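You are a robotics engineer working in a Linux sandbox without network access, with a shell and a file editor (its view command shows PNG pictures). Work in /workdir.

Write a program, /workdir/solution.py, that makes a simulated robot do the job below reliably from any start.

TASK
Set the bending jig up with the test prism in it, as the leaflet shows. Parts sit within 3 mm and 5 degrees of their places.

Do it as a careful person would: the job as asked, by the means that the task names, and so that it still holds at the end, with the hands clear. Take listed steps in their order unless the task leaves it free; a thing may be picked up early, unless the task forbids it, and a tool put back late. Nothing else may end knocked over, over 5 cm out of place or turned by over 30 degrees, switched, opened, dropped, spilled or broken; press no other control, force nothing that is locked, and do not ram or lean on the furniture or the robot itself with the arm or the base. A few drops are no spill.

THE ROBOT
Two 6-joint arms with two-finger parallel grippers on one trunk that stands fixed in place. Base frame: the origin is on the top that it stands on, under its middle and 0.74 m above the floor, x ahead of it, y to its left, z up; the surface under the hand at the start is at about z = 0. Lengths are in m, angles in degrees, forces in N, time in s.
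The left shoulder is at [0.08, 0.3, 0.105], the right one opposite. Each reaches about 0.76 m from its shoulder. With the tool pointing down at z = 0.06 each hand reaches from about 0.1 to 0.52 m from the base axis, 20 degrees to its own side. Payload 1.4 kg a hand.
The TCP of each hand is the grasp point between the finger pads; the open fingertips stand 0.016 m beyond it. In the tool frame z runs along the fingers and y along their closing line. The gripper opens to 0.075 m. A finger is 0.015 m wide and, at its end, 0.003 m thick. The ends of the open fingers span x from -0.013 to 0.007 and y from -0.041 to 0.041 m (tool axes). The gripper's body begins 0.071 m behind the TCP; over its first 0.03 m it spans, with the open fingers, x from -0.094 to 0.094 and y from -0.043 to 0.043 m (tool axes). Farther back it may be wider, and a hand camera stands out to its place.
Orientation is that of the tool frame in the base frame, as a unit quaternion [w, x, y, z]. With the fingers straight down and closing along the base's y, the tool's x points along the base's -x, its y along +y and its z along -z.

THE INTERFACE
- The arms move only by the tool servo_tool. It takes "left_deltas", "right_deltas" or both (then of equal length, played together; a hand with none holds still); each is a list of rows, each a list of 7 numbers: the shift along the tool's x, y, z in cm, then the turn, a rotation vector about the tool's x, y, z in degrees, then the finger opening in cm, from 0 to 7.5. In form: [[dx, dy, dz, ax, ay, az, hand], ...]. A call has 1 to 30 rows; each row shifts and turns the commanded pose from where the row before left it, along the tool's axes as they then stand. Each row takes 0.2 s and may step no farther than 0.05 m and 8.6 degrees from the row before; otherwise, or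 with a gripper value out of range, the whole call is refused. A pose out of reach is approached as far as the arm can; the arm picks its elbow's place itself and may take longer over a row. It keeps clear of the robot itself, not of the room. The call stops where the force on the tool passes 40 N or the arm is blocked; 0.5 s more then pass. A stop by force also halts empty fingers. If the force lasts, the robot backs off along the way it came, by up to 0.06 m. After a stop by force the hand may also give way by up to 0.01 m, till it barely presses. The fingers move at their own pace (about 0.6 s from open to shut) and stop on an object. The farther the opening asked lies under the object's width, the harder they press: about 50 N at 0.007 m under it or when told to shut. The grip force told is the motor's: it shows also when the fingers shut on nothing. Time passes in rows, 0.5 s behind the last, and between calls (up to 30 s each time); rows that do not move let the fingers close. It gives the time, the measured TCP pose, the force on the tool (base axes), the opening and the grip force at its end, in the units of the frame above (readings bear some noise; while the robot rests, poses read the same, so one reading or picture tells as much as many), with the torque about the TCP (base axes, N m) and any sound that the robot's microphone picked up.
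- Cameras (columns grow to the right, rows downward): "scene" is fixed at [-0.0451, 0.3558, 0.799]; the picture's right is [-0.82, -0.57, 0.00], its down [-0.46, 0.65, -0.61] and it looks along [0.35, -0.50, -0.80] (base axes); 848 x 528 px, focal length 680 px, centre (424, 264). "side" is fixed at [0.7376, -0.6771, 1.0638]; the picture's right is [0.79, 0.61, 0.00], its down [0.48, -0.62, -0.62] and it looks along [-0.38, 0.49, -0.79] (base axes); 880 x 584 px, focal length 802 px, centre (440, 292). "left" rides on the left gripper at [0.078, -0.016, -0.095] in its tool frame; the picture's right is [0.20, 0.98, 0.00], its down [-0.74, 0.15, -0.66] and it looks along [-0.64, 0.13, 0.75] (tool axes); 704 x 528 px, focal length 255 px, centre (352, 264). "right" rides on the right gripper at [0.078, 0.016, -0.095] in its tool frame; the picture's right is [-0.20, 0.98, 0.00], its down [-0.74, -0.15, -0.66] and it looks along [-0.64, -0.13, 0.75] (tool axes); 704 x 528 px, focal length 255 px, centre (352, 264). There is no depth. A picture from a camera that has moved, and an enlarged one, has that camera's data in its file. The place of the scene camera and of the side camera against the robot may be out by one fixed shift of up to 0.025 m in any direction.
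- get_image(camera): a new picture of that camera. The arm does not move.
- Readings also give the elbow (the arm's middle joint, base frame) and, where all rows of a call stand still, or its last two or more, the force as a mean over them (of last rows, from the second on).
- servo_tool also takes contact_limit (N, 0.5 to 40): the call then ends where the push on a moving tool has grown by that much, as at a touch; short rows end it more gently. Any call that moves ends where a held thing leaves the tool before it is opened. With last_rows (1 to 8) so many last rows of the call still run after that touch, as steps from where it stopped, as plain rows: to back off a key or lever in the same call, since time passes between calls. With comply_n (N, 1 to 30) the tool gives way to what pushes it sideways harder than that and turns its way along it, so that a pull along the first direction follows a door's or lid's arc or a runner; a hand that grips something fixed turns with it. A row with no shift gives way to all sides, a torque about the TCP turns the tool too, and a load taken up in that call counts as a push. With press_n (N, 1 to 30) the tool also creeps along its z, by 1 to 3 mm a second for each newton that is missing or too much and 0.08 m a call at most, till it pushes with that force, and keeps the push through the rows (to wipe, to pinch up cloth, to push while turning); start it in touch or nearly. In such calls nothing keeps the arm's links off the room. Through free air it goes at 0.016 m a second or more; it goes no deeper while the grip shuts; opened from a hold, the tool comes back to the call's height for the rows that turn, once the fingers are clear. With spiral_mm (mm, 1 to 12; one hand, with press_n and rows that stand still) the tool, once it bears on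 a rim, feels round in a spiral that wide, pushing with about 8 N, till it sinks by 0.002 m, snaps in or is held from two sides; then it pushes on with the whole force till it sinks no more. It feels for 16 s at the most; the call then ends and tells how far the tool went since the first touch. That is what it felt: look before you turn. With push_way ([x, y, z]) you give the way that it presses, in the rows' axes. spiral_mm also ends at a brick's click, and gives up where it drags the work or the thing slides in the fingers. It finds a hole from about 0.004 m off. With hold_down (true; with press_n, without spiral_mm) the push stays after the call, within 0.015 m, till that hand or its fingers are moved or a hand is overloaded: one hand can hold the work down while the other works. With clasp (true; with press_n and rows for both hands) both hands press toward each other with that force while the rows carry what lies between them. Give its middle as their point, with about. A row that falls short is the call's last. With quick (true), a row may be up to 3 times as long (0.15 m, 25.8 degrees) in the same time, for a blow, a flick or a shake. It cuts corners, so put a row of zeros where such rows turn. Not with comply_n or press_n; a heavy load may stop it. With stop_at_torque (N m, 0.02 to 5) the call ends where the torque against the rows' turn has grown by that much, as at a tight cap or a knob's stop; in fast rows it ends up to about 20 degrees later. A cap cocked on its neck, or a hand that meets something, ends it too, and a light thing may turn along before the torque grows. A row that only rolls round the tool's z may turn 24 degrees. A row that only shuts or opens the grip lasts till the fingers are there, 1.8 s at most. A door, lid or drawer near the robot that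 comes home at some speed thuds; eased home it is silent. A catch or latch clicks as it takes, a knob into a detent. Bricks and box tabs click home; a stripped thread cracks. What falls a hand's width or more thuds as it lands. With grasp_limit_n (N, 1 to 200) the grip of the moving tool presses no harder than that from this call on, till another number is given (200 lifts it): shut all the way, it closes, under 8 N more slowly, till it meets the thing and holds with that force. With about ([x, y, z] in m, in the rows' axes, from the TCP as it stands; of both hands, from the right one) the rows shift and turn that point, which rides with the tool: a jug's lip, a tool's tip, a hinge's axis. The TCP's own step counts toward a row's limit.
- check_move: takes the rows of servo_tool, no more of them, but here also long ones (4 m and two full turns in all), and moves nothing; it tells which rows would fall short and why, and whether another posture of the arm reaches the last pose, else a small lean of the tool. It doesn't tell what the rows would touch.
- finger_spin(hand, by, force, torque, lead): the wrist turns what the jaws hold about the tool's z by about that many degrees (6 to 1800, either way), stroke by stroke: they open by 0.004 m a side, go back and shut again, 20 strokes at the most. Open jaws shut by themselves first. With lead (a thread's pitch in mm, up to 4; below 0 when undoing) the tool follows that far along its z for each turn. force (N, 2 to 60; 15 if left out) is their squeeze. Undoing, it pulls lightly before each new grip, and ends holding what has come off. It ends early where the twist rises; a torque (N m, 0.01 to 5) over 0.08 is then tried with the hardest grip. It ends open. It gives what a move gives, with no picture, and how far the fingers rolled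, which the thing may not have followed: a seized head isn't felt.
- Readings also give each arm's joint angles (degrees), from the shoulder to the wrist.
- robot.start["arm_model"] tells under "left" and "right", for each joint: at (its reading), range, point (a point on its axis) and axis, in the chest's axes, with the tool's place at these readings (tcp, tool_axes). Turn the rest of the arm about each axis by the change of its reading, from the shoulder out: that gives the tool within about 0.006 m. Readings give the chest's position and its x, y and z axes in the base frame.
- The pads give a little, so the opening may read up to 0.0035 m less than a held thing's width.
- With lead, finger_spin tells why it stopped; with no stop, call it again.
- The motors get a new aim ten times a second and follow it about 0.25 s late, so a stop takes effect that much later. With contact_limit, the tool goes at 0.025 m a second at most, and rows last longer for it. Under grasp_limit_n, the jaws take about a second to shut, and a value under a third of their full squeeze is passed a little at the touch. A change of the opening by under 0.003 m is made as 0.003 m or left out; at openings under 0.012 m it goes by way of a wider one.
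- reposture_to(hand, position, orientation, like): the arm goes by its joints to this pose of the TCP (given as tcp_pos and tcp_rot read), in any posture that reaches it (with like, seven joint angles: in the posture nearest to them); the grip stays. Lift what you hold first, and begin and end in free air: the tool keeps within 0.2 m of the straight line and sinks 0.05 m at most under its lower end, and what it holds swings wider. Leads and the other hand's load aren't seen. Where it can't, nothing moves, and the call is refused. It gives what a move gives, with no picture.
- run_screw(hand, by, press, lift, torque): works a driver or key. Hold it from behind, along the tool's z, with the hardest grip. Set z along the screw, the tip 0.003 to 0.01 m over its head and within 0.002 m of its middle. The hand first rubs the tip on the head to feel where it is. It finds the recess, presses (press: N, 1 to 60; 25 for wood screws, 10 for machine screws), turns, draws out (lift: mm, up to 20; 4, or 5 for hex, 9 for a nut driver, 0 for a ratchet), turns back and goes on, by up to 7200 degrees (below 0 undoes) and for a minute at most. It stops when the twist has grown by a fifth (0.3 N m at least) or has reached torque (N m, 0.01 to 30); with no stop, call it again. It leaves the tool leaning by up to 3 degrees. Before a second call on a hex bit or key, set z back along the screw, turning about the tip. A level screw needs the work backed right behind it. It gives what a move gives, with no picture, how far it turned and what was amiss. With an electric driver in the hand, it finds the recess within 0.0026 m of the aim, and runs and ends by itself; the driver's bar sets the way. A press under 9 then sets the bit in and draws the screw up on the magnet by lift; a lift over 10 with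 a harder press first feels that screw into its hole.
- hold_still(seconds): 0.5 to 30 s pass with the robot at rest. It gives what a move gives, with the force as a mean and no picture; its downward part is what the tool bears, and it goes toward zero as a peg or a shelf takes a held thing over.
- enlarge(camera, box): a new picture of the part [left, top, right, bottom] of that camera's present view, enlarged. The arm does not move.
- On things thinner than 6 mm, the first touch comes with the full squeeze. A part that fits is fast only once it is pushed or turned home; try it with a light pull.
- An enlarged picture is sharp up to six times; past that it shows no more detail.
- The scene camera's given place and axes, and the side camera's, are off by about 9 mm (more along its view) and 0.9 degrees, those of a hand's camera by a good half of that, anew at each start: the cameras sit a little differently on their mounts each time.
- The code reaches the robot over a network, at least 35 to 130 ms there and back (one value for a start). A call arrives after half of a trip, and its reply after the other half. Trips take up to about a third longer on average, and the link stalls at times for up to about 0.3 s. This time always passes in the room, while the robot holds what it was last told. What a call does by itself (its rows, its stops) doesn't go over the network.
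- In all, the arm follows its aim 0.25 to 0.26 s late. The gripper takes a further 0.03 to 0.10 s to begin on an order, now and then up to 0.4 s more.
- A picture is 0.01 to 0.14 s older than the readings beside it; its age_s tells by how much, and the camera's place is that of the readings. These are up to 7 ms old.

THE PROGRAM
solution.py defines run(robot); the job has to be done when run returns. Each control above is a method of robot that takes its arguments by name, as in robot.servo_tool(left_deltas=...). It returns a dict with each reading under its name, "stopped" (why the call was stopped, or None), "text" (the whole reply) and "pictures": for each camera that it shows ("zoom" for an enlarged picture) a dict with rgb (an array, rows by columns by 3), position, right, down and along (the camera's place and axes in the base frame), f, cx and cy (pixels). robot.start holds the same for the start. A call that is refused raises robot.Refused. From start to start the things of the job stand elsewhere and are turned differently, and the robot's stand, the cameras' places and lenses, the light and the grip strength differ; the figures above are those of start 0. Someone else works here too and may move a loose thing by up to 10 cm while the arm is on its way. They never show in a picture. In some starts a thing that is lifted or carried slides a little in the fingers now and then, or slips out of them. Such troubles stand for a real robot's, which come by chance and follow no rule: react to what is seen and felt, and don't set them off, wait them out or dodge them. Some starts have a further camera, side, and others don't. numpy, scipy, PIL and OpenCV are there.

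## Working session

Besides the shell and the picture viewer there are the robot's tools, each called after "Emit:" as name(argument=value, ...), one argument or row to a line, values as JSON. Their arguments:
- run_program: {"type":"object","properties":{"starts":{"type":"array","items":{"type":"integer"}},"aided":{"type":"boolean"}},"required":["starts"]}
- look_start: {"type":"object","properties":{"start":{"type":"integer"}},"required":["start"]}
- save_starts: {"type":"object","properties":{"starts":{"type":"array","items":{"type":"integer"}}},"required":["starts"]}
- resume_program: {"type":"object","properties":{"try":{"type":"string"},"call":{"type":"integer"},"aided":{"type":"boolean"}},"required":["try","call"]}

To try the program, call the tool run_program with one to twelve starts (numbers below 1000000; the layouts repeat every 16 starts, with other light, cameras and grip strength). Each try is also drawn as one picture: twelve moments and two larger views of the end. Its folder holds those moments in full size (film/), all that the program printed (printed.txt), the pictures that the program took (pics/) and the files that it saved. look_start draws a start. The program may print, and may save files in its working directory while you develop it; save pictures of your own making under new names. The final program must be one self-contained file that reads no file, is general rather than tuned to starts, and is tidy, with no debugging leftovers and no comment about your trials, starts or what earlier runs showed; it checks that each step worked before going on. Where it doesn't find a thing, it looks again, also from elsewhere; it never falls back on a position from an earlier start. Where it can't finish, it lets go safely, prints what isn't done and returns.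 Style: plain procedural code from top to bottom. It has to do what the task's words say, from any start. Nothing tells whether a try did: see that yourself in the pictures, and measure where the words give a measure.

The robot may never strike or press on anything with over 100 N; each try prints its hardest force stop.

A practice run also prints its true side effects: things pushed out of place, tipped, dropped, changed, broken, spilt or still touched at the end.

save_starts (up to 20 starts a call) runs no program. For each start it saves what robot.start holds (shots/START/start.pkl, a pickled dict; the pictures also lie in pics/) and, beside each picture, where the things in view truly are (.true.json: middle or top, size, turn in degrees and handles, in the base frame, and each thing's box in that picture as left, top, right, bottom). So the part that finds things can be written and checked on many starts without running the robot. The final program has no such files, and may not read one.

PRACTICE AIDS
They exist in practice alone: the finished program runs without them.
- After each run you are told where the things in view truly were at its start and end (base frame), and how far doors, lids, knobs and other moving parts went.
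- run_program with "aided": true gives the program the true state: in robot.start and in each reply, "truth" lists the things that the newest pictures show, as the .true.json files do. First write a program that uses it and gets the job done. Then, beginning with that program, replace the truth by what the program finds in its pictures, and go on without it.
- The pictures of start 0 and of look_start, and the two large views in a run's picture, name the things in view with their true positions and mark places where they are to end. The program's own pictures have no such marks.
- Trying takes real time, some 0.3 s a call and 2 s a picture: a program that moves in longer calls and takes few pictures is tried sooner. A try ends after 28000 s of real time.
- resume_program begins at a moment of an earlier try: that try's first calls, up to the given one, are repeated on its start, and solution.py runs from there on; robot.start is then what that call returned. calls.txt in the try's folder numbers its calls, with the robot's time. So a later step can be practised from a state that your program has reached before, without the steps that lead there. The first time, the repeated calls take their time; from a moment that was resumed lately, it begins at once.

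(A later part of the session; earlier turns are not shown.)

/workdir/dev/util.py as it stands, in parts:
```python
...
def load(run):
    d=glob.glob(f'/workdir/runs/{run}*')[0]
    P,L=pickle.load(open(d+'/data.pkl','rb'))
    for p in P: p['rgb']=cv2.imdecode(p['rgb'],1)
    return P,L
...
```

```bash
cd /workdir; ls; ls dev src runs; cat src/1_geometry.py
```

```text
dev
mont.py
pics
runs
shots
solution.py
src
start0
dev:
armcal.pkl
armcal.py
base.json
cal.py
calf.py
calmodels.py
k0.py
tour.py
util.py
v0.py

runs:
002_start0
003_start0
004_start13
004_start7
005_start4
006_start1
006_start2
006_start7

src:
1_geometry.py
2_models.py
3_fit.py
"""Sets the bending jig up as its leaflet shows: rollers, prism, columns, crosshead, pressure pad.

Every part is found by fitting a model of its edges to the pictures. The hand cameras measure the
held part and its seat in the same picture, so the errors of the soft arms drop out.
"""
import cv2
import numpy as np
from scipy.spatial import ConvexHull
from scipy.spatial.transform import Rotation

MM = 0.001
DEG = np.pi / 180
HANDS = ("left", "right")
UP = np.array([0.0, 0.0, 1.0])


# ---------------------------------------------------------------- frames

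def turn(vector):
    return Rotation.from_rotvec(vector).as_matrix()


def turn_vector(R):
    return Rotation.from_matrix(R).as_rotvec()


def about(axis, angle):
    """Rotation about the x, y or z axis (0, 1, 2), in radians."""
    i, j = (axis + 1) % 3, (axis + 2) % 3
    R = np.eye(3)
    R[i, i] = R[j, j] = np.cos(angle)
    R[j, i] = np.sin(angle)
    R[i, j] = -R[j, i]
    return R


def frame(position=(0, 0, 0), R=None):
    T = np.eye(4)
    T[:3, 3] = position
    if R is not None:
        T[:3, :3] = R
    return T


def spun(axis, degrees):
    return frame(R=about(axis, degrees * DEG))


def inverse(T):
    return frame(-T[:3, :3].T @ T[:3, 3], T[:3, :3].T)


def moved(T, points):
    return np.asarray(points) @ T[:3, :3].T + T[:3, 3]


def raised(T, height):
    return frame((0, 0, height)) @ T


def blend(A, B, share):
    R = A[:3, :3] @ turn(share * turn_vector(A[:3, :3].T @ B[:3, :3]))
    return frame(A[:3, 3] + share * (B[:3, 3] - A[:3, 3]), R)


def gap(A, B):
    """Distance and angle between two poses."""
    return np.linalg.norm(A[:3, 3] - B[:3, 3]), np.linalg.norm(turn_vector(A[:3, :3].T @ B[:3, :3]))


def unit(v):
    return v / max(np.linalg.norm(v), 1e-12)


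def swing(a, b):
    """The least rotation that takes direction a to direction b."""
    axis = np.cross(a, b)
    return turn(unit(axis) * np.arctan2(np.linalg.norm(axis), a @ b))


# ---------------------------------------------------------------- arm kinematics
# Joints, alike for both arms: pan, shoulder, elbow, wrist pitch, wrist yaw, roll.

UPPER_ARM, FOREARM, WRIST_LINK, ELBOW_BEND = 0.264, 0.2522, 0.074, 13.76 * DEG
WRIST_TO_TCP = np.array([0.044, 0.0, 0.1663])
ROOT = {"left": np.array([0.06, 0.3, 0.105]), "right": np.array([0.06, -0.3, 0.105])}
LOWEST = np.array([-140, -80, 20, -86, -85, -116]) * DEG
HIGHEST = np.array([140, 112, 168, 86.5, 85, 116]) * DEG
DOWN = np.diag([-1.0, 1.0, -1.0])


def joint_points(hand, q):
    """Shoulder, elbow, pitch joint, wrist centre, and the axes of the last link before the wrist."""
    pan = about(2, q[0])
    slope = q[1] + q[2] - ELBOW_BEND
    link = pan @ about(1, q[1] + q[2] + q[3])
    shoulder = ROOT[hand] + pan @ [0.02, 0, 0]
    elbow = shoulder + pan @ [UPPER_ARM * np.sin(q[1]), 0, UPPER_ARM * np.cos(q[1])]
    pitch = elbow + pan @ [FOREARM * np.sin(slope), 0, FOREARM * np.cos(slope)]
    return shoulder, elbow, pitch, pitch + link[:, 2] * WRIST_LINK, link


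def tool_pose(hand, q):
    wrist, link = joint_points(hand, q)[3:]
    R = link @ about(0, q[4]) @ about(2, q[5])
    return frame(wrist + R @ WRIST_TO_TCP, R)


def joints_for(hand, T):
    """Joint angles for a tool pose; out of reach, the elbow's angle falls below its range."""
    w = T[:3, 3] - T[:3, :3] @ WRIST_TO_TCP - ROOT[hand]
    pan = np.arctan2(w[1], w[0])
    M = about(2, -pan) @ T[:3, :3]
    pitch = np.arctan2(M[0, 2], M[2, 2]) % (2 * np.pi)
    out = np.hypot(w[0], w[1]) - 0.02 - WRIST_LINK * np.sin(pitch)
    up = w[2] - WRIST_LINK * np.cos(pitch)
    cosine = (out ** 2 + up ** 2 - UPPER_ARM ** 2 - FOREARM ** 2) / (2 * UPPER_ARM * FOREARM)
    bend = np.arccos(np.clip(cosine, -1, 1))
    shoulder = np.arctan2(out, up) - np.arctan2(FOREARM * np.sin(bend), UPPER_ARM + FOREARM * np.cos(bend))
    elbow = bend + ELBOW_BEND
    return np.array([pan, shoulder, elbow, pitch - shoulder - elbow,
                     -np.arcsin(np.clip(M[1, 2], -1, 1)), np.arctan2(M[1, 0], M[1, 1])])


def joint_room(q):
    return min((q - LOWEST).min(), (HIGHEST - q).min())


def joint_axes(hand, q):
    """A point on each joint's axis, and that axis."""
    shoulder, elbow, pitch, wrist, link = joint_points(hand, q)
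    roll = (link @ about(0, q[4]))[:, 2]
    return (np.array([ROOT[hand], shoulder, elbow, pitch, wrist, wrist]),
            np.array([UP, link[:, 1], link[:, 1], link[:, 1], link[:, 0], roll]))


def jacobian(hand, q, point):
    """Shift of a point that rides with the tool, and the tool's turn, for each joint."""
    points, axes = joint_axes(hand, q)
    return np.vstack([np.cross(axes, point - points).T, axes.T])
```

```bash
cd /workdir; cat src/2_models.py src/3_fit.py
```

```text
# ---------------------------------------------------------------- models (measures in mm)
# A model has edges to be matched with pictures, and convex solids that hide things and are in the way.

def convex(points):
    points = np.asarray(points, float)
    middle = (points.min(0) + points.max(0)) / 2
    return {"planes": np.unique(ConvexHull(points).equations.round(6), axis=0), "middle": middle,
            "radius": np.linalg.norm(points - middle, axis=1).max(), "corners": points}


def empty_model():
    return {"lines": [], "rings": [], "flanks": [], "solids": []}


def rectangle(x0, x1, y0, y1, z):
    return [(x0, y0, z), (x1, y0, z), (x1, y1, z), (x0, y1, z)]


def add_loft(model, loops, faint=()):
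    """A solid through some loops of corners; the faint loops give no edges."""
    loops = [np.array(loop, float) * MM for loop in loops]
    for k, loop in enumerate(loops):
        if k not in faint:
            model["lines"] += zip(loop, np.roll(loop, 1, axis=0))
    for lower, upper in zip(loops, loops[1:]):
        model["lines"] += zip(lower, upper)
    model["solids"].append(convex(np.vstack(loops)))


def add_box(model, x0, x1, y0, y1, z0, z1, faint=()):
    add_loft(model, [rectangle(x0, x1, y0, y1, z0), rectangle(x0, x1, y0, y1, z1)], faint)


def add_turned(model, x, y, profile, bore=None, faint=()):
    """A round solid from (radius, height) pairs, with the mouth of a bore in its top."""
    profile = np.array(profile, float) * MM
    foot = np.array([x, y, 0]) * MM
    model["rings"] += [(foot + z * UP, r) for k, (r, z) in enumerate(profile) if k not in faint]
    if bore:
        model["rings"].append((foot + profile[-1, 1] * UP, bore * MM))
    model["flanks"] += [(foot, lower, upper) for lower, upper in zip(profile, profile[1:])]
    model["solids"].append(convex(np.vstack([foot + z * UP + r * circle(16) for r, z in profile])))


def circle(count):
    angles = np.arange(count) * 2 * np.pi / count
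    return np.stack([np.cos(angles), np.sin(angles), 0 * angles], 1)


def along(a, b, step):
    """Points along a line, and its direction at each."""
    count = int(np.linalg.norm(b - a) / step + 0.45)
    return a + np.outer((np.arange(count) + 0.5) / max(count, 1), b - a), np.tile(unit(b - a), (count, 1))


def finished(model, step):
    pieces = [along(a, b, step * MM) for a, b in model["lines"]]
    for centre, radius in model["rings"]:
        spokes = circle(int(9 * radius / (step * MM)))
        pieces.append((centre + radius * spokes, np.cross(UP, spokes)))
    corners = np.vstack([solid["corners"] for solid in model["solids"]])
    model.update(points=np.vstack([p for p, _ in pieces]), tangents=np.vstack([t for _, t in pieces]),
                 step=step * MM, corners=corners[ConvexHull(corners).vertices],
                 middle=(corners.min(0) + corners.max(0)) / 2)
    return model


def base_model():
    model = empty_model()
    add_box(model, -99.5, 99.5, -79.5, 79.5, 2.5, 17.5)
    for s in (1, -1):
        add_turned(model, 0, 58 * s, [(13.95, 18), (13.95, 40)], bore=8.7)
        add_turned(model, 86.5 * s, 0, [(5, 18), (5, 48.5), (1.5, 52)], faint=[0])
        x = 50 * s
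        add_box(model, x - 3.9, x + 3.9, -33, 33, 18, 29.8, faint=[0])
        for t in (1, -1):
            add_loft(model, [rectangle(x - 14, x + 14, t * inner, t * 39, z)
                             for inner, z in ((33, 18), (33, 44.5), (35.5, 48))], faint=[1])
            for k in (1, -1):
                add_loft(model, [rectangle(x + k * side, x + k * 14, t * inner, t * 33, z)
                                 for side, inner, z in ((5.5, 21.5, 18), (5.5, 21.5, 44.5), (8, 24.5, 48))], faint=[1])
    return finished(model, 2)


def board_model():
    model = empty_model()
    add_box(model, -104.6, 104.6, -59.7, 59.7, 0.3, 7.6)
    for s in (1, -1):
        add_turned(model, -60, 35 * s, [(12.95, 8), (12.95, 32)], bore=8.5)
        for x in (20, 75):
            for k in (1, -1):
                add_box(model, x + 6 * k, x + 8.9 * k, 23.1 * s, 28.9 * s, 8, 21.8)
    for x in (20, 75):
        model["solids"].append(convex(MM * np.array(rectangle(x - 4, x + 4, -30, 30, 8) + rectangle(x - 4, x + 4, -30, 30, 16))))
    return finished(model, 2)


def rod_model(radius, length, chamfer):
    model = empty_model()
    half = length / 2
    add_turned(model, 0, 0, [(radius - chamfer, -half), (radius, chamfer - half),
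                             (radius, half - chamfer), (radius - chamfer, half)])
    return finished(model, 1.2)


def prism_model():
    model = empty_model()
    add_box(model, -80, 80, -19.8, 19.8, -19.8, 19.8)
    return finished(model, 2)


def crosshead_model():
    model = empty_model()
    add_box(model, -45.7, 45.7, -15.5, 15.5, 16, 31.8)
    add_turned(model, 0, 0, [(14.5, 32), (14.5, 39)], bore=11.1)
    for s in (1, -1):
        add_turned(model, 58 * s, 0, [(15.45, 0.1), (15.45, 32)], bore=7.25)
        add_box(model, 34.2 * s, 41.9 * s, -15.6, 15.6, 0, 16, faint=[1])
    return finished(model, 1.5)


def pad_model():
    model = empty_model()
    add_turned(model, 0, 0, [(17, 8.5), (17, 19.5), (14.5, 22)])
    add_turned(model, 0, 0, [(8, 0), (9.2, 1.5), (9.2, 8.5)], faint=[1, 2])
    return finished(model, 1)


def finger_model(opening):
    """The fingers in the tool frame at an opening given in m; the solids include the gripper's body."""
    model = empty_model()
    for s in (1, -1):
        front, back, outer, heel = [(np.array(line) * MM + [0, opening / 2, 0]) * [1, s, 1] for line in (
            [(7.1, 0.05, 15.5), (7.25, 0.05, 1.7), (7.2, 3.35, -52)],
            [(-3.8, 0.05, 15.5), (-16.3, 0.05, 1.7), (-31.5, 1.1, -15), (-46.7, 2.1, -32), (-55, 2.7, -41.5)],
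            [(6.9, 2.8, 15.9), (7.1, 7.65, -11.7), (7, 23.7, -50)],
            [(7, 29, -62), (7, 4, -62), (7, 29, -72), (7, 4, -72), (-80, 4, -70), (-80, 25, -70)])]
        for line in (front, back, outer, [front[0], back[0]], [front[0], outer[0]]):
            model["lines"] += zip(line, line[1:])
        knee = (np.array([(7.2, 0.9, -11.7), (-28.5, 0.9, -11.7), (-28.5, 6, -11.7)]) * MM + [0, opening / 2, 0]) * [1, s, 1]
        model["solids"].append(convex(np.vstack([front[:2], back[:2], outer[:2], knee, back[0] + [0, 2.7 * s * MM, 0]])))
        model["solids"].append(convex(np.vstack([knee, outer[1:], front[2], back[2:], heel])))
    model["solids"].append(convex(MM * np.array(rectangle(-90, -2, -50, 50, -68) + rectangle(-90, -2, -50, 50, -150))))
    return finished(model, 1)


MODELS = {"base": base_model(), "board": board_model(), "roller": rod_model(5, 64, 0.8),
          "column": rod_model(7, 110, 2.1), "prism": prism_model(), "crosshead": crosshead_model(),
          "pad": pad_model()}


# ---------------------------------------------------------------- fitting models to pictures
# Poses in this section are in the camera's frame; screens are (model, pose) pairs that may hide edges.

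def pixels(picture, points):
    depth = np.maximum(points[..., 2], 1e-4)
    return np.stack([picture["cx"] + picture["f"] * points[..., 0] / depth,
                     picture["cy"] + picture["f"] * points[..., 1] / depth], -1)


def tones(picture, blur):
    if blur not in picture:
        picture[blur] = cv2.GaussianBlur(np.log(picture["rgb"].astype(np.float32) + 25), (0, 0), blur)
    return picture[blur]


def outline(model, eye):
    """Points and tangents of the fixed edges, and of the round parts' contours as seen from the eye."""
    pieces = [(model["points"], model["tangents"])]
    for foot, (r0, z0), (r1, z1) in model["flanks"]:
        e = eye - foot
        cosine = (r0 + (r1 - r0) / (z1 - z0) * (e[2] - z0)) / max(np.hypot(e[0], e[1]), 1e-9)
        if abs(cosine) < 1:
            for s in (1, -1):
                spoke = about(2, np.arctan2(e[1], e[0]) + s * np.arccos(cosine))[:, 0]
                pieces.append(along(foot + r0 * spoke + z0 * UP, foot + r1 * spoke + z1 * UP, model["step"]))
    return np.vstack([p for p, _ in pieces]), np.vstack([t for _, t in pieces])


def hidden(model, eye, points, grow):
    """Which points lie behind or inside the model's solids, grown by so much."""
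    covered = np.zeros(len(points), bool)
    rays = points - eye
    lengths = (rays * rays).sum(1)
    for solid in model["solids"]:
        nearest = eye + rays * np.clip(rays @ (solid["middle"] - eye) / lengths, 0, 1)[:, None]
        near = ~covered & (np.linalg.norm(nearest - solid["middle"], axis=1) < solid["radius"] + max(grow, 0))
        if near.any():
            normals, offsets = solid["planes"][:, :3], solid["planes"][:, 3] - grow
            a, b = normals @ eye + offsets, points[near] @ normals.T + offsets
            cut = a / np.where(np.abs(a - b) < 1e-12, 1e-12, a - b)
            enter = np.where(a > 0, np.where(b > 0, 2, cut), 0).max(1)
            covered[near] = enter < np.where((a <= 0) & (b > 0), cut, 1).min(1)
    return covered


def in_view(picture, points, screens):
    """Which points, given in the camera's frame, the picture shows."""
    spots = pixels(picture, points)
    rows, columns = picture["rgb"].shape[:2]
    shown = (points[:, 2] > 0.03) & (spots > 3).all(1) & (spots < [columns - 3, rows - 3]).all(1)
    for model, pose in screens:
        back = inverse(pose)
        shown[shown] = ~hidden(model, back[:3, 3], moved(back, points[shown]), 0.4 * MM)
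    return shown


def visible_edges(picture, model, pose, screens):
    """Visible edge points in the model's frame, their pixels, and the edge's normal in the picture."""
    eye = inverse(pose)[:3, 3]
    points, tangents = outline(model, eye)
    shown = in_view(picture, moved(pose, points), screens)
    shown[shown] = ~hidden(model, eye, points[shown], -0.2 * MM)
    points, tangents = points[shown], tangents[shown]
    seen = moved(pose, points)
    spots = pixels(picture, seen)
    runs = (pixels(picture, moved(pose, points + 1e-4 * tangents)) - spots) / 1e-4
    lengths = np.linalg.norm(runs, axis=1)
    keep = lengths > 0.2 * picture["f"] / seen[:, 2]
    runs = runs[keep] / lengths[keep, None]
    return points[keep], spots[keep], np.stack([-runs[:, 1], runs[:, 0]], 1)


def edges_across(picture, spots, normals, reach):
    """Offsets and strengths (0 to 1) of the strongest steps in colour along each normal."""
    blur = 0.8 if reach <= 8 else 1.3 if reach <= 20 else 2.2
    step = 0.7 * blur
    offsets = np.arange(-int(reach / step) - 3, int(reach / step) + 4) * step
    profile = 0
    for side in (-2 * blur, 0, 2 * blur):
        at = (spots + side * normals[:, ::-1] * [1, -1])[:, None] + normals[:, None] * offsets[None, :, None]
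        at = (at - 0.5).astype(np.float32)
        profile = profile + cv2.remap(tones(picture, blur), at[..., 0], at[..., 1], cv2.INTER_LINEAR,
                                      borderMode=cv2.BORDER_REPLICATE) / 3
    slope = np.linalg.norm(profile[:, 2:] - profile[:, :-2], axis=2)
    a, b, c = slope[:, :-2], slope[:, 1:-1], slope[:, 2:]
    peaks = np.where((b > a) & (b >= c), b, 0)
    places = offsets[2:-2] + 0.5 * step * (a - c) / np.minimum(a - 2 * b + c, -1e-6)
    best = np.argsort(-peaks, axis=1)[:, :4]
    peaks = np.take_along_axis(peaks, best, 1)
    return np.where(peaks > 0, np.take_along_axis(places, best, 1), 0), peaks ** 2 / (peaks ** 2 + 0.08 ** 2)


def fit(views, model, pose, play, spreads=(4, 2, 1, 0.5, 0.3), pivot=None):
    """Moves the model till its edges lie on those of the pictures.

    Each view is (picture, pose of its camera, screens), all in the frame that `pose` is given in.
    `play` is how far the pose may be out: a shift and a turn, or three of each along the model's axes.
    `spreads` are the search widths in mm. Gives the pose, the share of edges found, and their number.
    """
    pivot = model["middle"] if pivot is None else pivot
    stiffness = np.diag(1 / np.repeat(play, 6 // len(play)) ** 2)
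    total = np.zeros(6)
    score, count = 0.0, 0
    for spread in spreads:
        matches = []
        for picture, camera, screens in views:
            back = inverse(camera)
            points, spots, normals = visible_edges(picture, model, back @ pose, [(m, back @ T) for m, T in screens])
            if len(points) >= 10:
                scale = MM * picture["f"] / np.median(moved(back @ pose, points)[:, 2])
                width = max(spread * scale, 0.7)
                matches.append((picture, back, points, spots, normals, scale, width,
                                *edges_across(picture, spots, normals, 2.5 * width + 1)))
        if not matches:
            return pose, 0.0, 0
        for narrowing in (1, 1, 1, 0.7, 0.7):
            normal_matrix, pull, found = stiffness.copy(), -stiffness @ total, []
            for picture, back, points, spots, normals, scale, width, offsets, strengths in matches:
                local = back @ pose
                seen = moved(local, points)
                misses = offsets - ((pixels(picture, seen) - spots) * normals).sum(1)[:, None]
                likely = strengths * np.exp(-0.5 * (misses / (narrowing * width)) ** 2)
                weights = likely.sum(1) / (likely.sum(1) + 0.25) * np.sqrt(likely.max(1)) / (8 * width ** 2)
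                across = np.column_stack([normals, -(normals * seen[:, :2]).sum(1) / seen[:, 2]])
                across = across * picture["f"] / seen[:, 2:] @ local[:3, :3]
                rows = np.hstack([across, np.cross(points - pivot, across)])
                normal_matrix += (rows.T * weights) @ rows
                pull += (rows.T * weights) @ ((likely * misses).sum(1) / (likely.sum(1) + 1e-9))
                found.append((strengths * np.exp(-0.5 * (misses / max(0.5 * scale, 1.0)) ** 2)).max(1))
            change = np.linalg.solve(normal_matrix, pull)
            total += change
            pose = pose @ frame(pivot + change[:3], turn(change[3:])) @ frame(-pivot)
        found = np.concatenate(found)
        score, count = found.mean(), len(found)
    return pose, score, count
```

```bash
cd /workdir; cat dev/util.py dev/k0.py dev/tour.py dev/armcal.py
```

```text
import pickle,cv2,numpy as np,glob,os
for _f in sorted(glob.glob('/workdir/src/*.py')): exec(compile(open(_f).read(),_f,'exec'))
np.set_printoptions(precision=2,suppress=True,linewidth=170)
def load(run):
    d=glob.glob(f'/workdir/runs/{run}*')[0]
    P,L=pickle.load(open(d+'/data.pkl','rb'))
    for p in P: p['rgb']=cv2.imdecode(p['rgb'],1)
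    return P,L
def mont(ims,out='/tmp/a.png',cols=2,scale=1.0):
    ims=[cv2.resize(i,None,fx=scale,fy=scale,interpolation=cv2.INTER_AREA if scale<1 else cv2.INTER_CUBIC) for i in ims]
    W=max(i.shape[1] for i in ims);H=max(i.shape[0] for i in ims)
    m=np.zeros((H*((len(ims)+cols-1)//cols),W*cols,3),np.uint8)
    for k,i in enumerate(ims):
        if i.ndim==2: i=np.dstack([i]*3)
        m[(k//cols)*H:(k//cols)*H+i.shape[0],(k%cols)*W:(k%cols)*W+i.shape[1]]=i
    cv2.imwrite(out,m[...,::-1])
def draw(p,m,T,screens=(),im=None,col=(255,0,0)):
    im=p['rgb'].copy() if im is None else im
    for a in visible_edges(p,m,T,screens)[1]: cv2.circle(im,(int((a[0]-.5)*16),int((a[1]-.5)*16)),10,col,-1,cv2.LINE_AA,4)
    return im
def rpose(r,h):
    q=r[h+'_tcp_rot']
    return frame(r[h+'_tcp_pos'],Rotation.from_quat([q[1],q[2],q[3],q[0]]).as_matrix())
def cpose(p):
    u,_,v=np.linalg.svd(np.stack([p['right'],p['down'],p['along']],1))
    return frame(p['position'],u@v)
def jread(r,h):
    a=np.array(r[h+'_joint angles'])[[0,1,3,4,5,6]]; a[4]-=90
    return a*DEG*([-1,1,1,1,-1,-1] if h=='left' else 1)
import numpy as np, pickle, cv2
from scipy.spatial.transform import Rotation
rad=np.radians
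def rot(v): return Rotation.from_rotvec(v).as_matrix()
def rotvec(R): return Rotation.from_matrix(R).as_rotvec()
def frame(p=(0,0,0),R=None):
    T=np.eye(4); T[:3,3]=p
    if R is not None: T[:3,:3]=R
    return T
def inv(T): return frame(-T[:3,:3].T@T[:3,3],T[:3,:3].T)
def rx(a): return rot([rad(a),0,0])
def ry(a): return rot([0,rad(a),0])
def rz(a): return rot([0,0,rad(a)])
def apply(T,P): return np.asarray(P)@T[:3,:3].T+T[:3,3]
DOWN=np.diag([-1.,1,-1])
def read_pose(r,h):
    q=r[h+'_tcp_rot']
    return frame(r[h+'_tcp_pos'],Rotation.from_quat([q[1],q[2],q[3],q[0]]).as_matrix())
def cam_pose(p):
    R=np.stack([p['right'],p['down'],p['along']],1)
    u,_,v=np.linalg.svd(R)
    return frame(p['position'],u@v)
L1,L2,L3,BEND=0.264,0.25224,0.074,rad(13.76)
TCP=np.array([0.044,0,0.1663])
def root(h): return np.array([0.06,0.3 if h=='left' else -0.3,0.105])
def fk(h,q):
    """q: pan, shoulder, elbow, pitch, yaw, roll (rad), same sense for both arms"""
    R=rot([0,0,q[0]]); s=root(h)+R@[0.02,0,0]
    e=s+R@[L1*np.sin(q[1]),0,L1*np.cos(q[1])]
    a=q[1]+q[2]-BEND
    p=e+R@[L2*np.sin(a),0,L2*np.cos(a)]
    R=R@rot([0,q[1]+q[2]+q[3],0]); w=p+R@[0,0,L3]
    R=R@rot([q[4],0,0])@rot([0,0,q[5]])
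    return frame(w+R@TCP,R)
def ik(h,T):
    R=T[:3,:3]; w=T[:3,3]-R@TCP-root(h)
    pan=np.arctan2(w[1],w[0]); M=rot([0,0,-pan])@R
    pitch=np.arctan2(M[0,2],M[2,2])%(2*np.pi); yaw=-np.arcsin(M[1,2]); roll=np.arctan2(M[1,0],M[1,1])
    r=np.hypot(w[0],w[1])-0.02-L3*np.sin(pitch); z=w[2]-L3*np.cos(pitch)
    c=(r*r+z*z-L1*L1-L2*L2)/(2*L1*L2)
    if abs(c)>1: return None
    b=np.arccos(c); sh=np.arctan2(r,z)-np.arctan2(L2*np.sin(b),L1+L2*np.cos(b))
    return np.array([pan,sh,b+BEND,pitch-sh-b-BEND,yaw,roll])
S={}
LOG=[]
def note(r,tag=''):
    S['r']=r
    LOG.append((tag,{k:v for k,v in r.items() if k not in('pictures','text')},{h:S[h].copy() for h in('left','right')}))
    return r
def init(robot):
    S['robot']=robot
    for h in('left','right'): S[h]=read_pose(robot.start,h); S[h+'w']=7.5
    note(robot.start)
def play(h,poses,w=None,**kw):
    if w is not None: S[h+'w']=w
    for i in range(0,len(poses),30):
        rows=[]
        for T in poses[i:i+30]:
            D=inv(S[h])@T; S[h]=T
            rows.append([*(D[:3,3]*100),*np.degrees(rotvec(D[:3,:3])),S[h+'w']])
        r=note(S['robot'].servo_tool(**{h+'_deltas':[[float(x) for x in a] for a in rows]},**kw),h)
        if r['stopped']: print('STOP',r['stopped']); S[h]=read_pose(r,h); break
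    return r
def jmove(h,T,w=None,step=0.035,turn=7,**kw):
    a,b=ik(h,S[h]),ik(h,T)
    ps=[fk(h,a+(b-a)*t) for t in np.linspace(0,1,21)]
    d=max(max(np.linalg.norm((inv(A)@B)[:3,3])/step,np.linalg.norm(rotvec((inv(A)@B)[:3,:3]))/rad(turn)) for A,B in zip(ps,ps[1:]))
    n=int(d*20)+1
    return play(h,[fk(h,a+(b-a)*t) for t in np.linspace(0,1,n+1)[1:]],w,**kw)
def lmove(h,T,w=None,step=0.02,turn=5,**kw):
    A=S[h]; v=rotvec(A[:3,:3].T@T[:3,:3]); d=T[:3,3]-A[:3,3]
    n=int(max(np.linalg.norm(d)/step,np.linalg.norm(v)/rad(turn)))+1
    return play(h,[frame(A[:3,3]+d*t,A[:3,:3]@rot(v*t)) for t in np.linspace(0,1,n+1)[1:]],w,**kw)
PICS=[]
def pic(cam,box=None,tag=''):
    r=S['robot'].get_image(camera=cam) if box is None else S['robot'].enlarge(camera=cam,box=[int(x) for x in box])
    p=dict(r['pictures'][cam if box is None else 'zoom']); p['cam']=cam; p['tag']=tag; p['r']={k:v for k,v in S['r'].items() if k not in('pictures','text')}; p['truth']=r.get('truth')
    PICS.append(p); return p
def project(p,P):
    c=apply(inv(cam_pose(p)),P); return np.stack([p['cx']+p['f']*c[...,0]/c[...,2],p['cy']+p['f']*c[...,1]/c[...,2]],-1)
def dump():
    for p in PICS: p['rgb']=cv2.imencode('.png',p['rgb'])[1]
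    pickle.dump((PICS,LOG),open('data.pkl','wb'))
def cam_in_tool(h):
    p=S['robot'].start['pictures'][h]
    return inv(read_pose(S['robot'].start,h))@cam_pose(p)
def run(robot):
    init(robot)
    rng=np.random.default_rng(1)
    tr=robot.start['truth']
    c=np.array([t for t in tr if 'base' in t['name']][0]['centre'])
    lo=rad([-140,-60,22,-80,-80,-112]); hi=rad([140,110,165,84,80,112])
    for h,s in(('left',1),('right',-1)):
        T=S[h].copy(); T[2,3]+=0.02; lmove(h,T)
        jmove(h,frame([0.40,0.30*s,0.20],ry(-25)@DOWN))
        jmove(h,frame([0.25,0.50*s,0.20],rz(45*s)@ry(-20)@DOWN))
        pic(h,[200,180,500,405],tag='fing')
    for h,s in(('left',1),('right',-1)):
        home=S[h].copy(); C=cam_in_tool(h)
        pan=np.degrees(np.arctan2(*(c-root(h))[1::-1]))
        jmove(h,frame(root(h)+rz(pan)@[0.3,0,0.11],rz(pan)@ry(-20)@DOWN)); mid=S[h].copy()
        n=0
        while n<26:
            R=rz(pan+rng.uniform(-110,110))@ry(-rng.uniform(-5,45))@DOWN
            T=frame(c+[*rng.uniform(-.1,.1,2),rng.uniform(0.13,0.2) if h=='right' else rng.uniform(0.07,0.18)],R); q=ik(h,T)
            if q is None or (q<lo).any() or (q>hi).any(): continue
            u=apply(inv(T@C),c); u=u[:2]/u[2]
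            if abs(u[0])>0.5 or not -0.65<u[1]<-0.2: continue
            a=ik(h,S[h]); zmin=0.155 if h=='right' else 0.095
            if min(min(fk(h,a+(q-a)*t)[2,3],(fk(h,a+(q-a)*t)@C)[2,3]-0.02) for t in np.linspace(0,1,10))<zmin: continue
            n+=1; jmove(h,T); pic(h,tag='basefull')
        jmove(h,mid); jmove(h,home)
    dump()
exec(open('dev/util.py').read())
I=np.eye(4)
MO={'left':frame([0.078,-0.016,-0.0945],turn(DEG*np.array([-34.31,-27.97,74.7]))),'right':frame([0.078,0.016,-0.095],turn(DEG*np.array([-29.48,-36.21,96.83])))}
OUT=[]
for run in('006_start1','006_start7','006_start2'):
    P,L=load(run); t=[t for t in P[0]['truth'] if 'base' in t['name']][0]; W=frame([*t['centre'][:2],0])@spun(2,t['yaw'])
    for h in HANDS:
        p=[p for p in P if p['cam']==h and p['tag']=='fing'][0]; fm=finger_model(p['r'][h+'_gripper_width'])
        T,sc,n=max((fit([(p,I,[])],fm,inverse(frame(d)@MO[h]),(0.006,0.006),(6,4,2,1,.5,.3,.2),MO[h][:3,3]) for d in [(0,0,0),(.005,0,.005),(-.005,0,-.005)]),key=lambda r:r[1])
        M=inverse(T); print(run,h,(M[:3,3]-MO[h][:3,3])*1000,turn_vector(M[:3,:3]@MO[h][:3,:3].T)/DEG,round(sc,2))
        bias=np.zeros(6); first=True
        for p in P:
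            if p['cam']!=h or p['tag']!='basefull': continue
            q=(jread(p['r'],h)+joints_for(h,rpose(p['r'],h)))/2
            T0=inverse(tool_pose(h,q+bias)@M)@W; scr=[(fm,T)]
            st=[frame((x,y,0))@T0 for x in(-.016,0,.016) for y in(-.016,0,.016)] if first else [frame((x,y,0))@T0 for x,y in((0,0),(.008,0),(-.008,0),(0,.008),(0,-.008))]
            r=max((fit([(p,I,scr)],MODELS['base'],s,(.02,.1),(6,4,2)) for s in st),key=lambda r:r[1])
            r=fit([(p,I,scr)],MODELS['base'],r[0],(.02,.1),(2,1,.5,.3))
            true=W@inverse(r[0])@T; d=joints_for(h,true)-q
            cmd=[c for tag,rr,c in L if rr['t']==p['r']['t']][0][h]
            if r[1]>0.45: bias=d if first else 0.7*bias+0.3*d; first=False
            OUT.append(dict(run=run,h=h,q=q,d=d,score=r[1],cmd=joints_for(h,cmd),true=true,W=W,dj=jread(p['r'],h)-joints_for(h,rpose(p['r'],h))))
pickle.dump(OUT,open('dev/armcal.pkl','wb'))
for run in('006_start1','006_start7','006_start2'):
  for h in HANDS:
    o=[x for x in OUT if x['run']==run and x['h']==h and x['score']>0.45]
    D=np.array([x['d'] for x in o])/DEG; print(run,h,len(o),np.mean([x['score'] for x in o]).round(2),D.mean(0),D.std(0))
print(np.std([x['dj'] for x in OUT],0)/DEG,np.mean([x['dj'] for x in OUT],0)/DEG)
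```

View /workdir/start0/pics/000_scene.png

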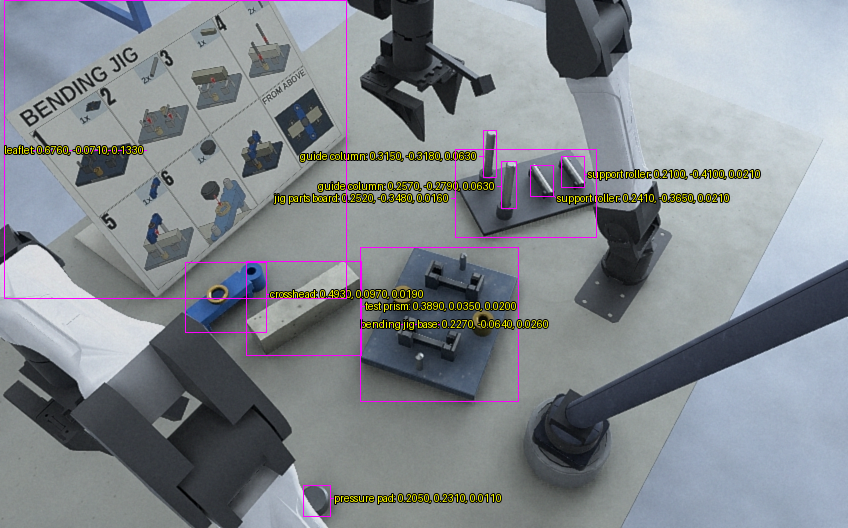

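```bash
cd /workdir; python3 -c "
import json,pickle
print(json.dumps(json.load(open('shots/0/pics/'+[f for f in __import__('os').listdir('shots/0/pics') if 'scene' in f and 'true' in f][0])),indent=None)[:3500])
s=pickle.load(open('shots/0/start.pkl','rb')); print(s.keys()); print(s['pictures']['scene'].keys())
"; cat runs/006_start7/printed.txt | head -40
```

```text
{"time_s": 0.0, "things": [{"name": "bending jig base", "centre": [0.227, -0.064, 0.026], "size": [0.2, 0.16, 0.052], "yaw": 105.0, "tilt": 0, "foot_top_z": [0.0, 0.052], "box": [360, 247, 518, 401]}, {"name": "support roller", "centre": [0.241, -0.365, 0.021], "size": [0.01, 0.064, 0.01], "yaw": -124.0, "tilt": 0, "foot_top_z": [0.016, 0.026], "box": [530, 165, 553, 196]}, {"name": "guide column", "centre": [0.257, -0.279, 0.063], "size": [0.014, 0.014, 0.11], "yaw": -124.0, "tilt": 0, "foot_top_z": [0.008, 0.118], "box": [501, 161, 516, 208]}, {"name": "support roller", "centre": [0.21, -0.41, 0.021], "size": [0.01, 0.064, 0.01], "yaw": -124.0, "tilt": 0, "foot_top_z": [0.016, 0.026], "box": [561, 156, 584, 187]}, {"name": "guide column", "centre": [0.315, -0.318, 0.063], "size": [0.014, 0.014, 0.11], "yaw": -124.0, "tilt": 0, "foot_top_z": [0.008, 0.118], "box": [483, 130, 496, 177]}, {"name": "test prism", "centre": [0.389, 0.035, 0.02], "size": [0.16, 0.04, 0.04], "yaw": 74.0, "tilt": 0, "foot_top_z": [0.0, 0.04], "box": [246, 261, 361, 355]}, {"name": "crosshead", "centre": [0.493, 0.097, 0.019], "size": [0.032, 0.145, 0.039], "yaw": 174.0, "tilt": 0, "foot_top_z": [0.0, 0.039], "box": [185, 262, 266, 332]}, {"name": "pressure pad", "centre": [0.205, 0.231, 0.011], "size": [0.034, 0.034, 0.022], "yaw": 174.0, "tilt": 0, "foot_top_z": [0.0, 0.022], "box": [303, 485, 330, 516]}, {"name": "jig parts board",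 "centre": [0.252, -0.348, 0.016], "size": [0.21, 0.12, 0.032], "yaw": -124.0, "tilt": 0, "foot_top_z": [0.0, 0.032], "box": [455, 149, 596, 237]}, {"name": "leaflet", "centre": [0.676, -0.071, 0.133], "size": [0.42, 0.193, 0.265], "yaw": -91.0, "tilt": 0, "foot_top_z": [0.0, 0.265], "box": [4, 0, 346, 298]}]}
dict_keys(['stopped', 'text', 't', 'left_tcp_pos', 'left_tcp_rot', 'left_contact_force', 'left_ft_torque', 'left_gripper_width', 'left_finger_force', 'left_joint angles', 'left_elbow', 'right_tcp_pos', 'right_tcp_rot', 'right_contact_force', 'right_ft_torque', 'right_gripper_width', 'right_finger_force', 'right_joint angles', 'right_elbow', 'chest position', 'chest axes', 'pictures', 'arm_model'])
dict_keys(['position', 'right', 'down', 'along', 'f', 'cx', 'cy', 'age_s', 'rgb'])
```

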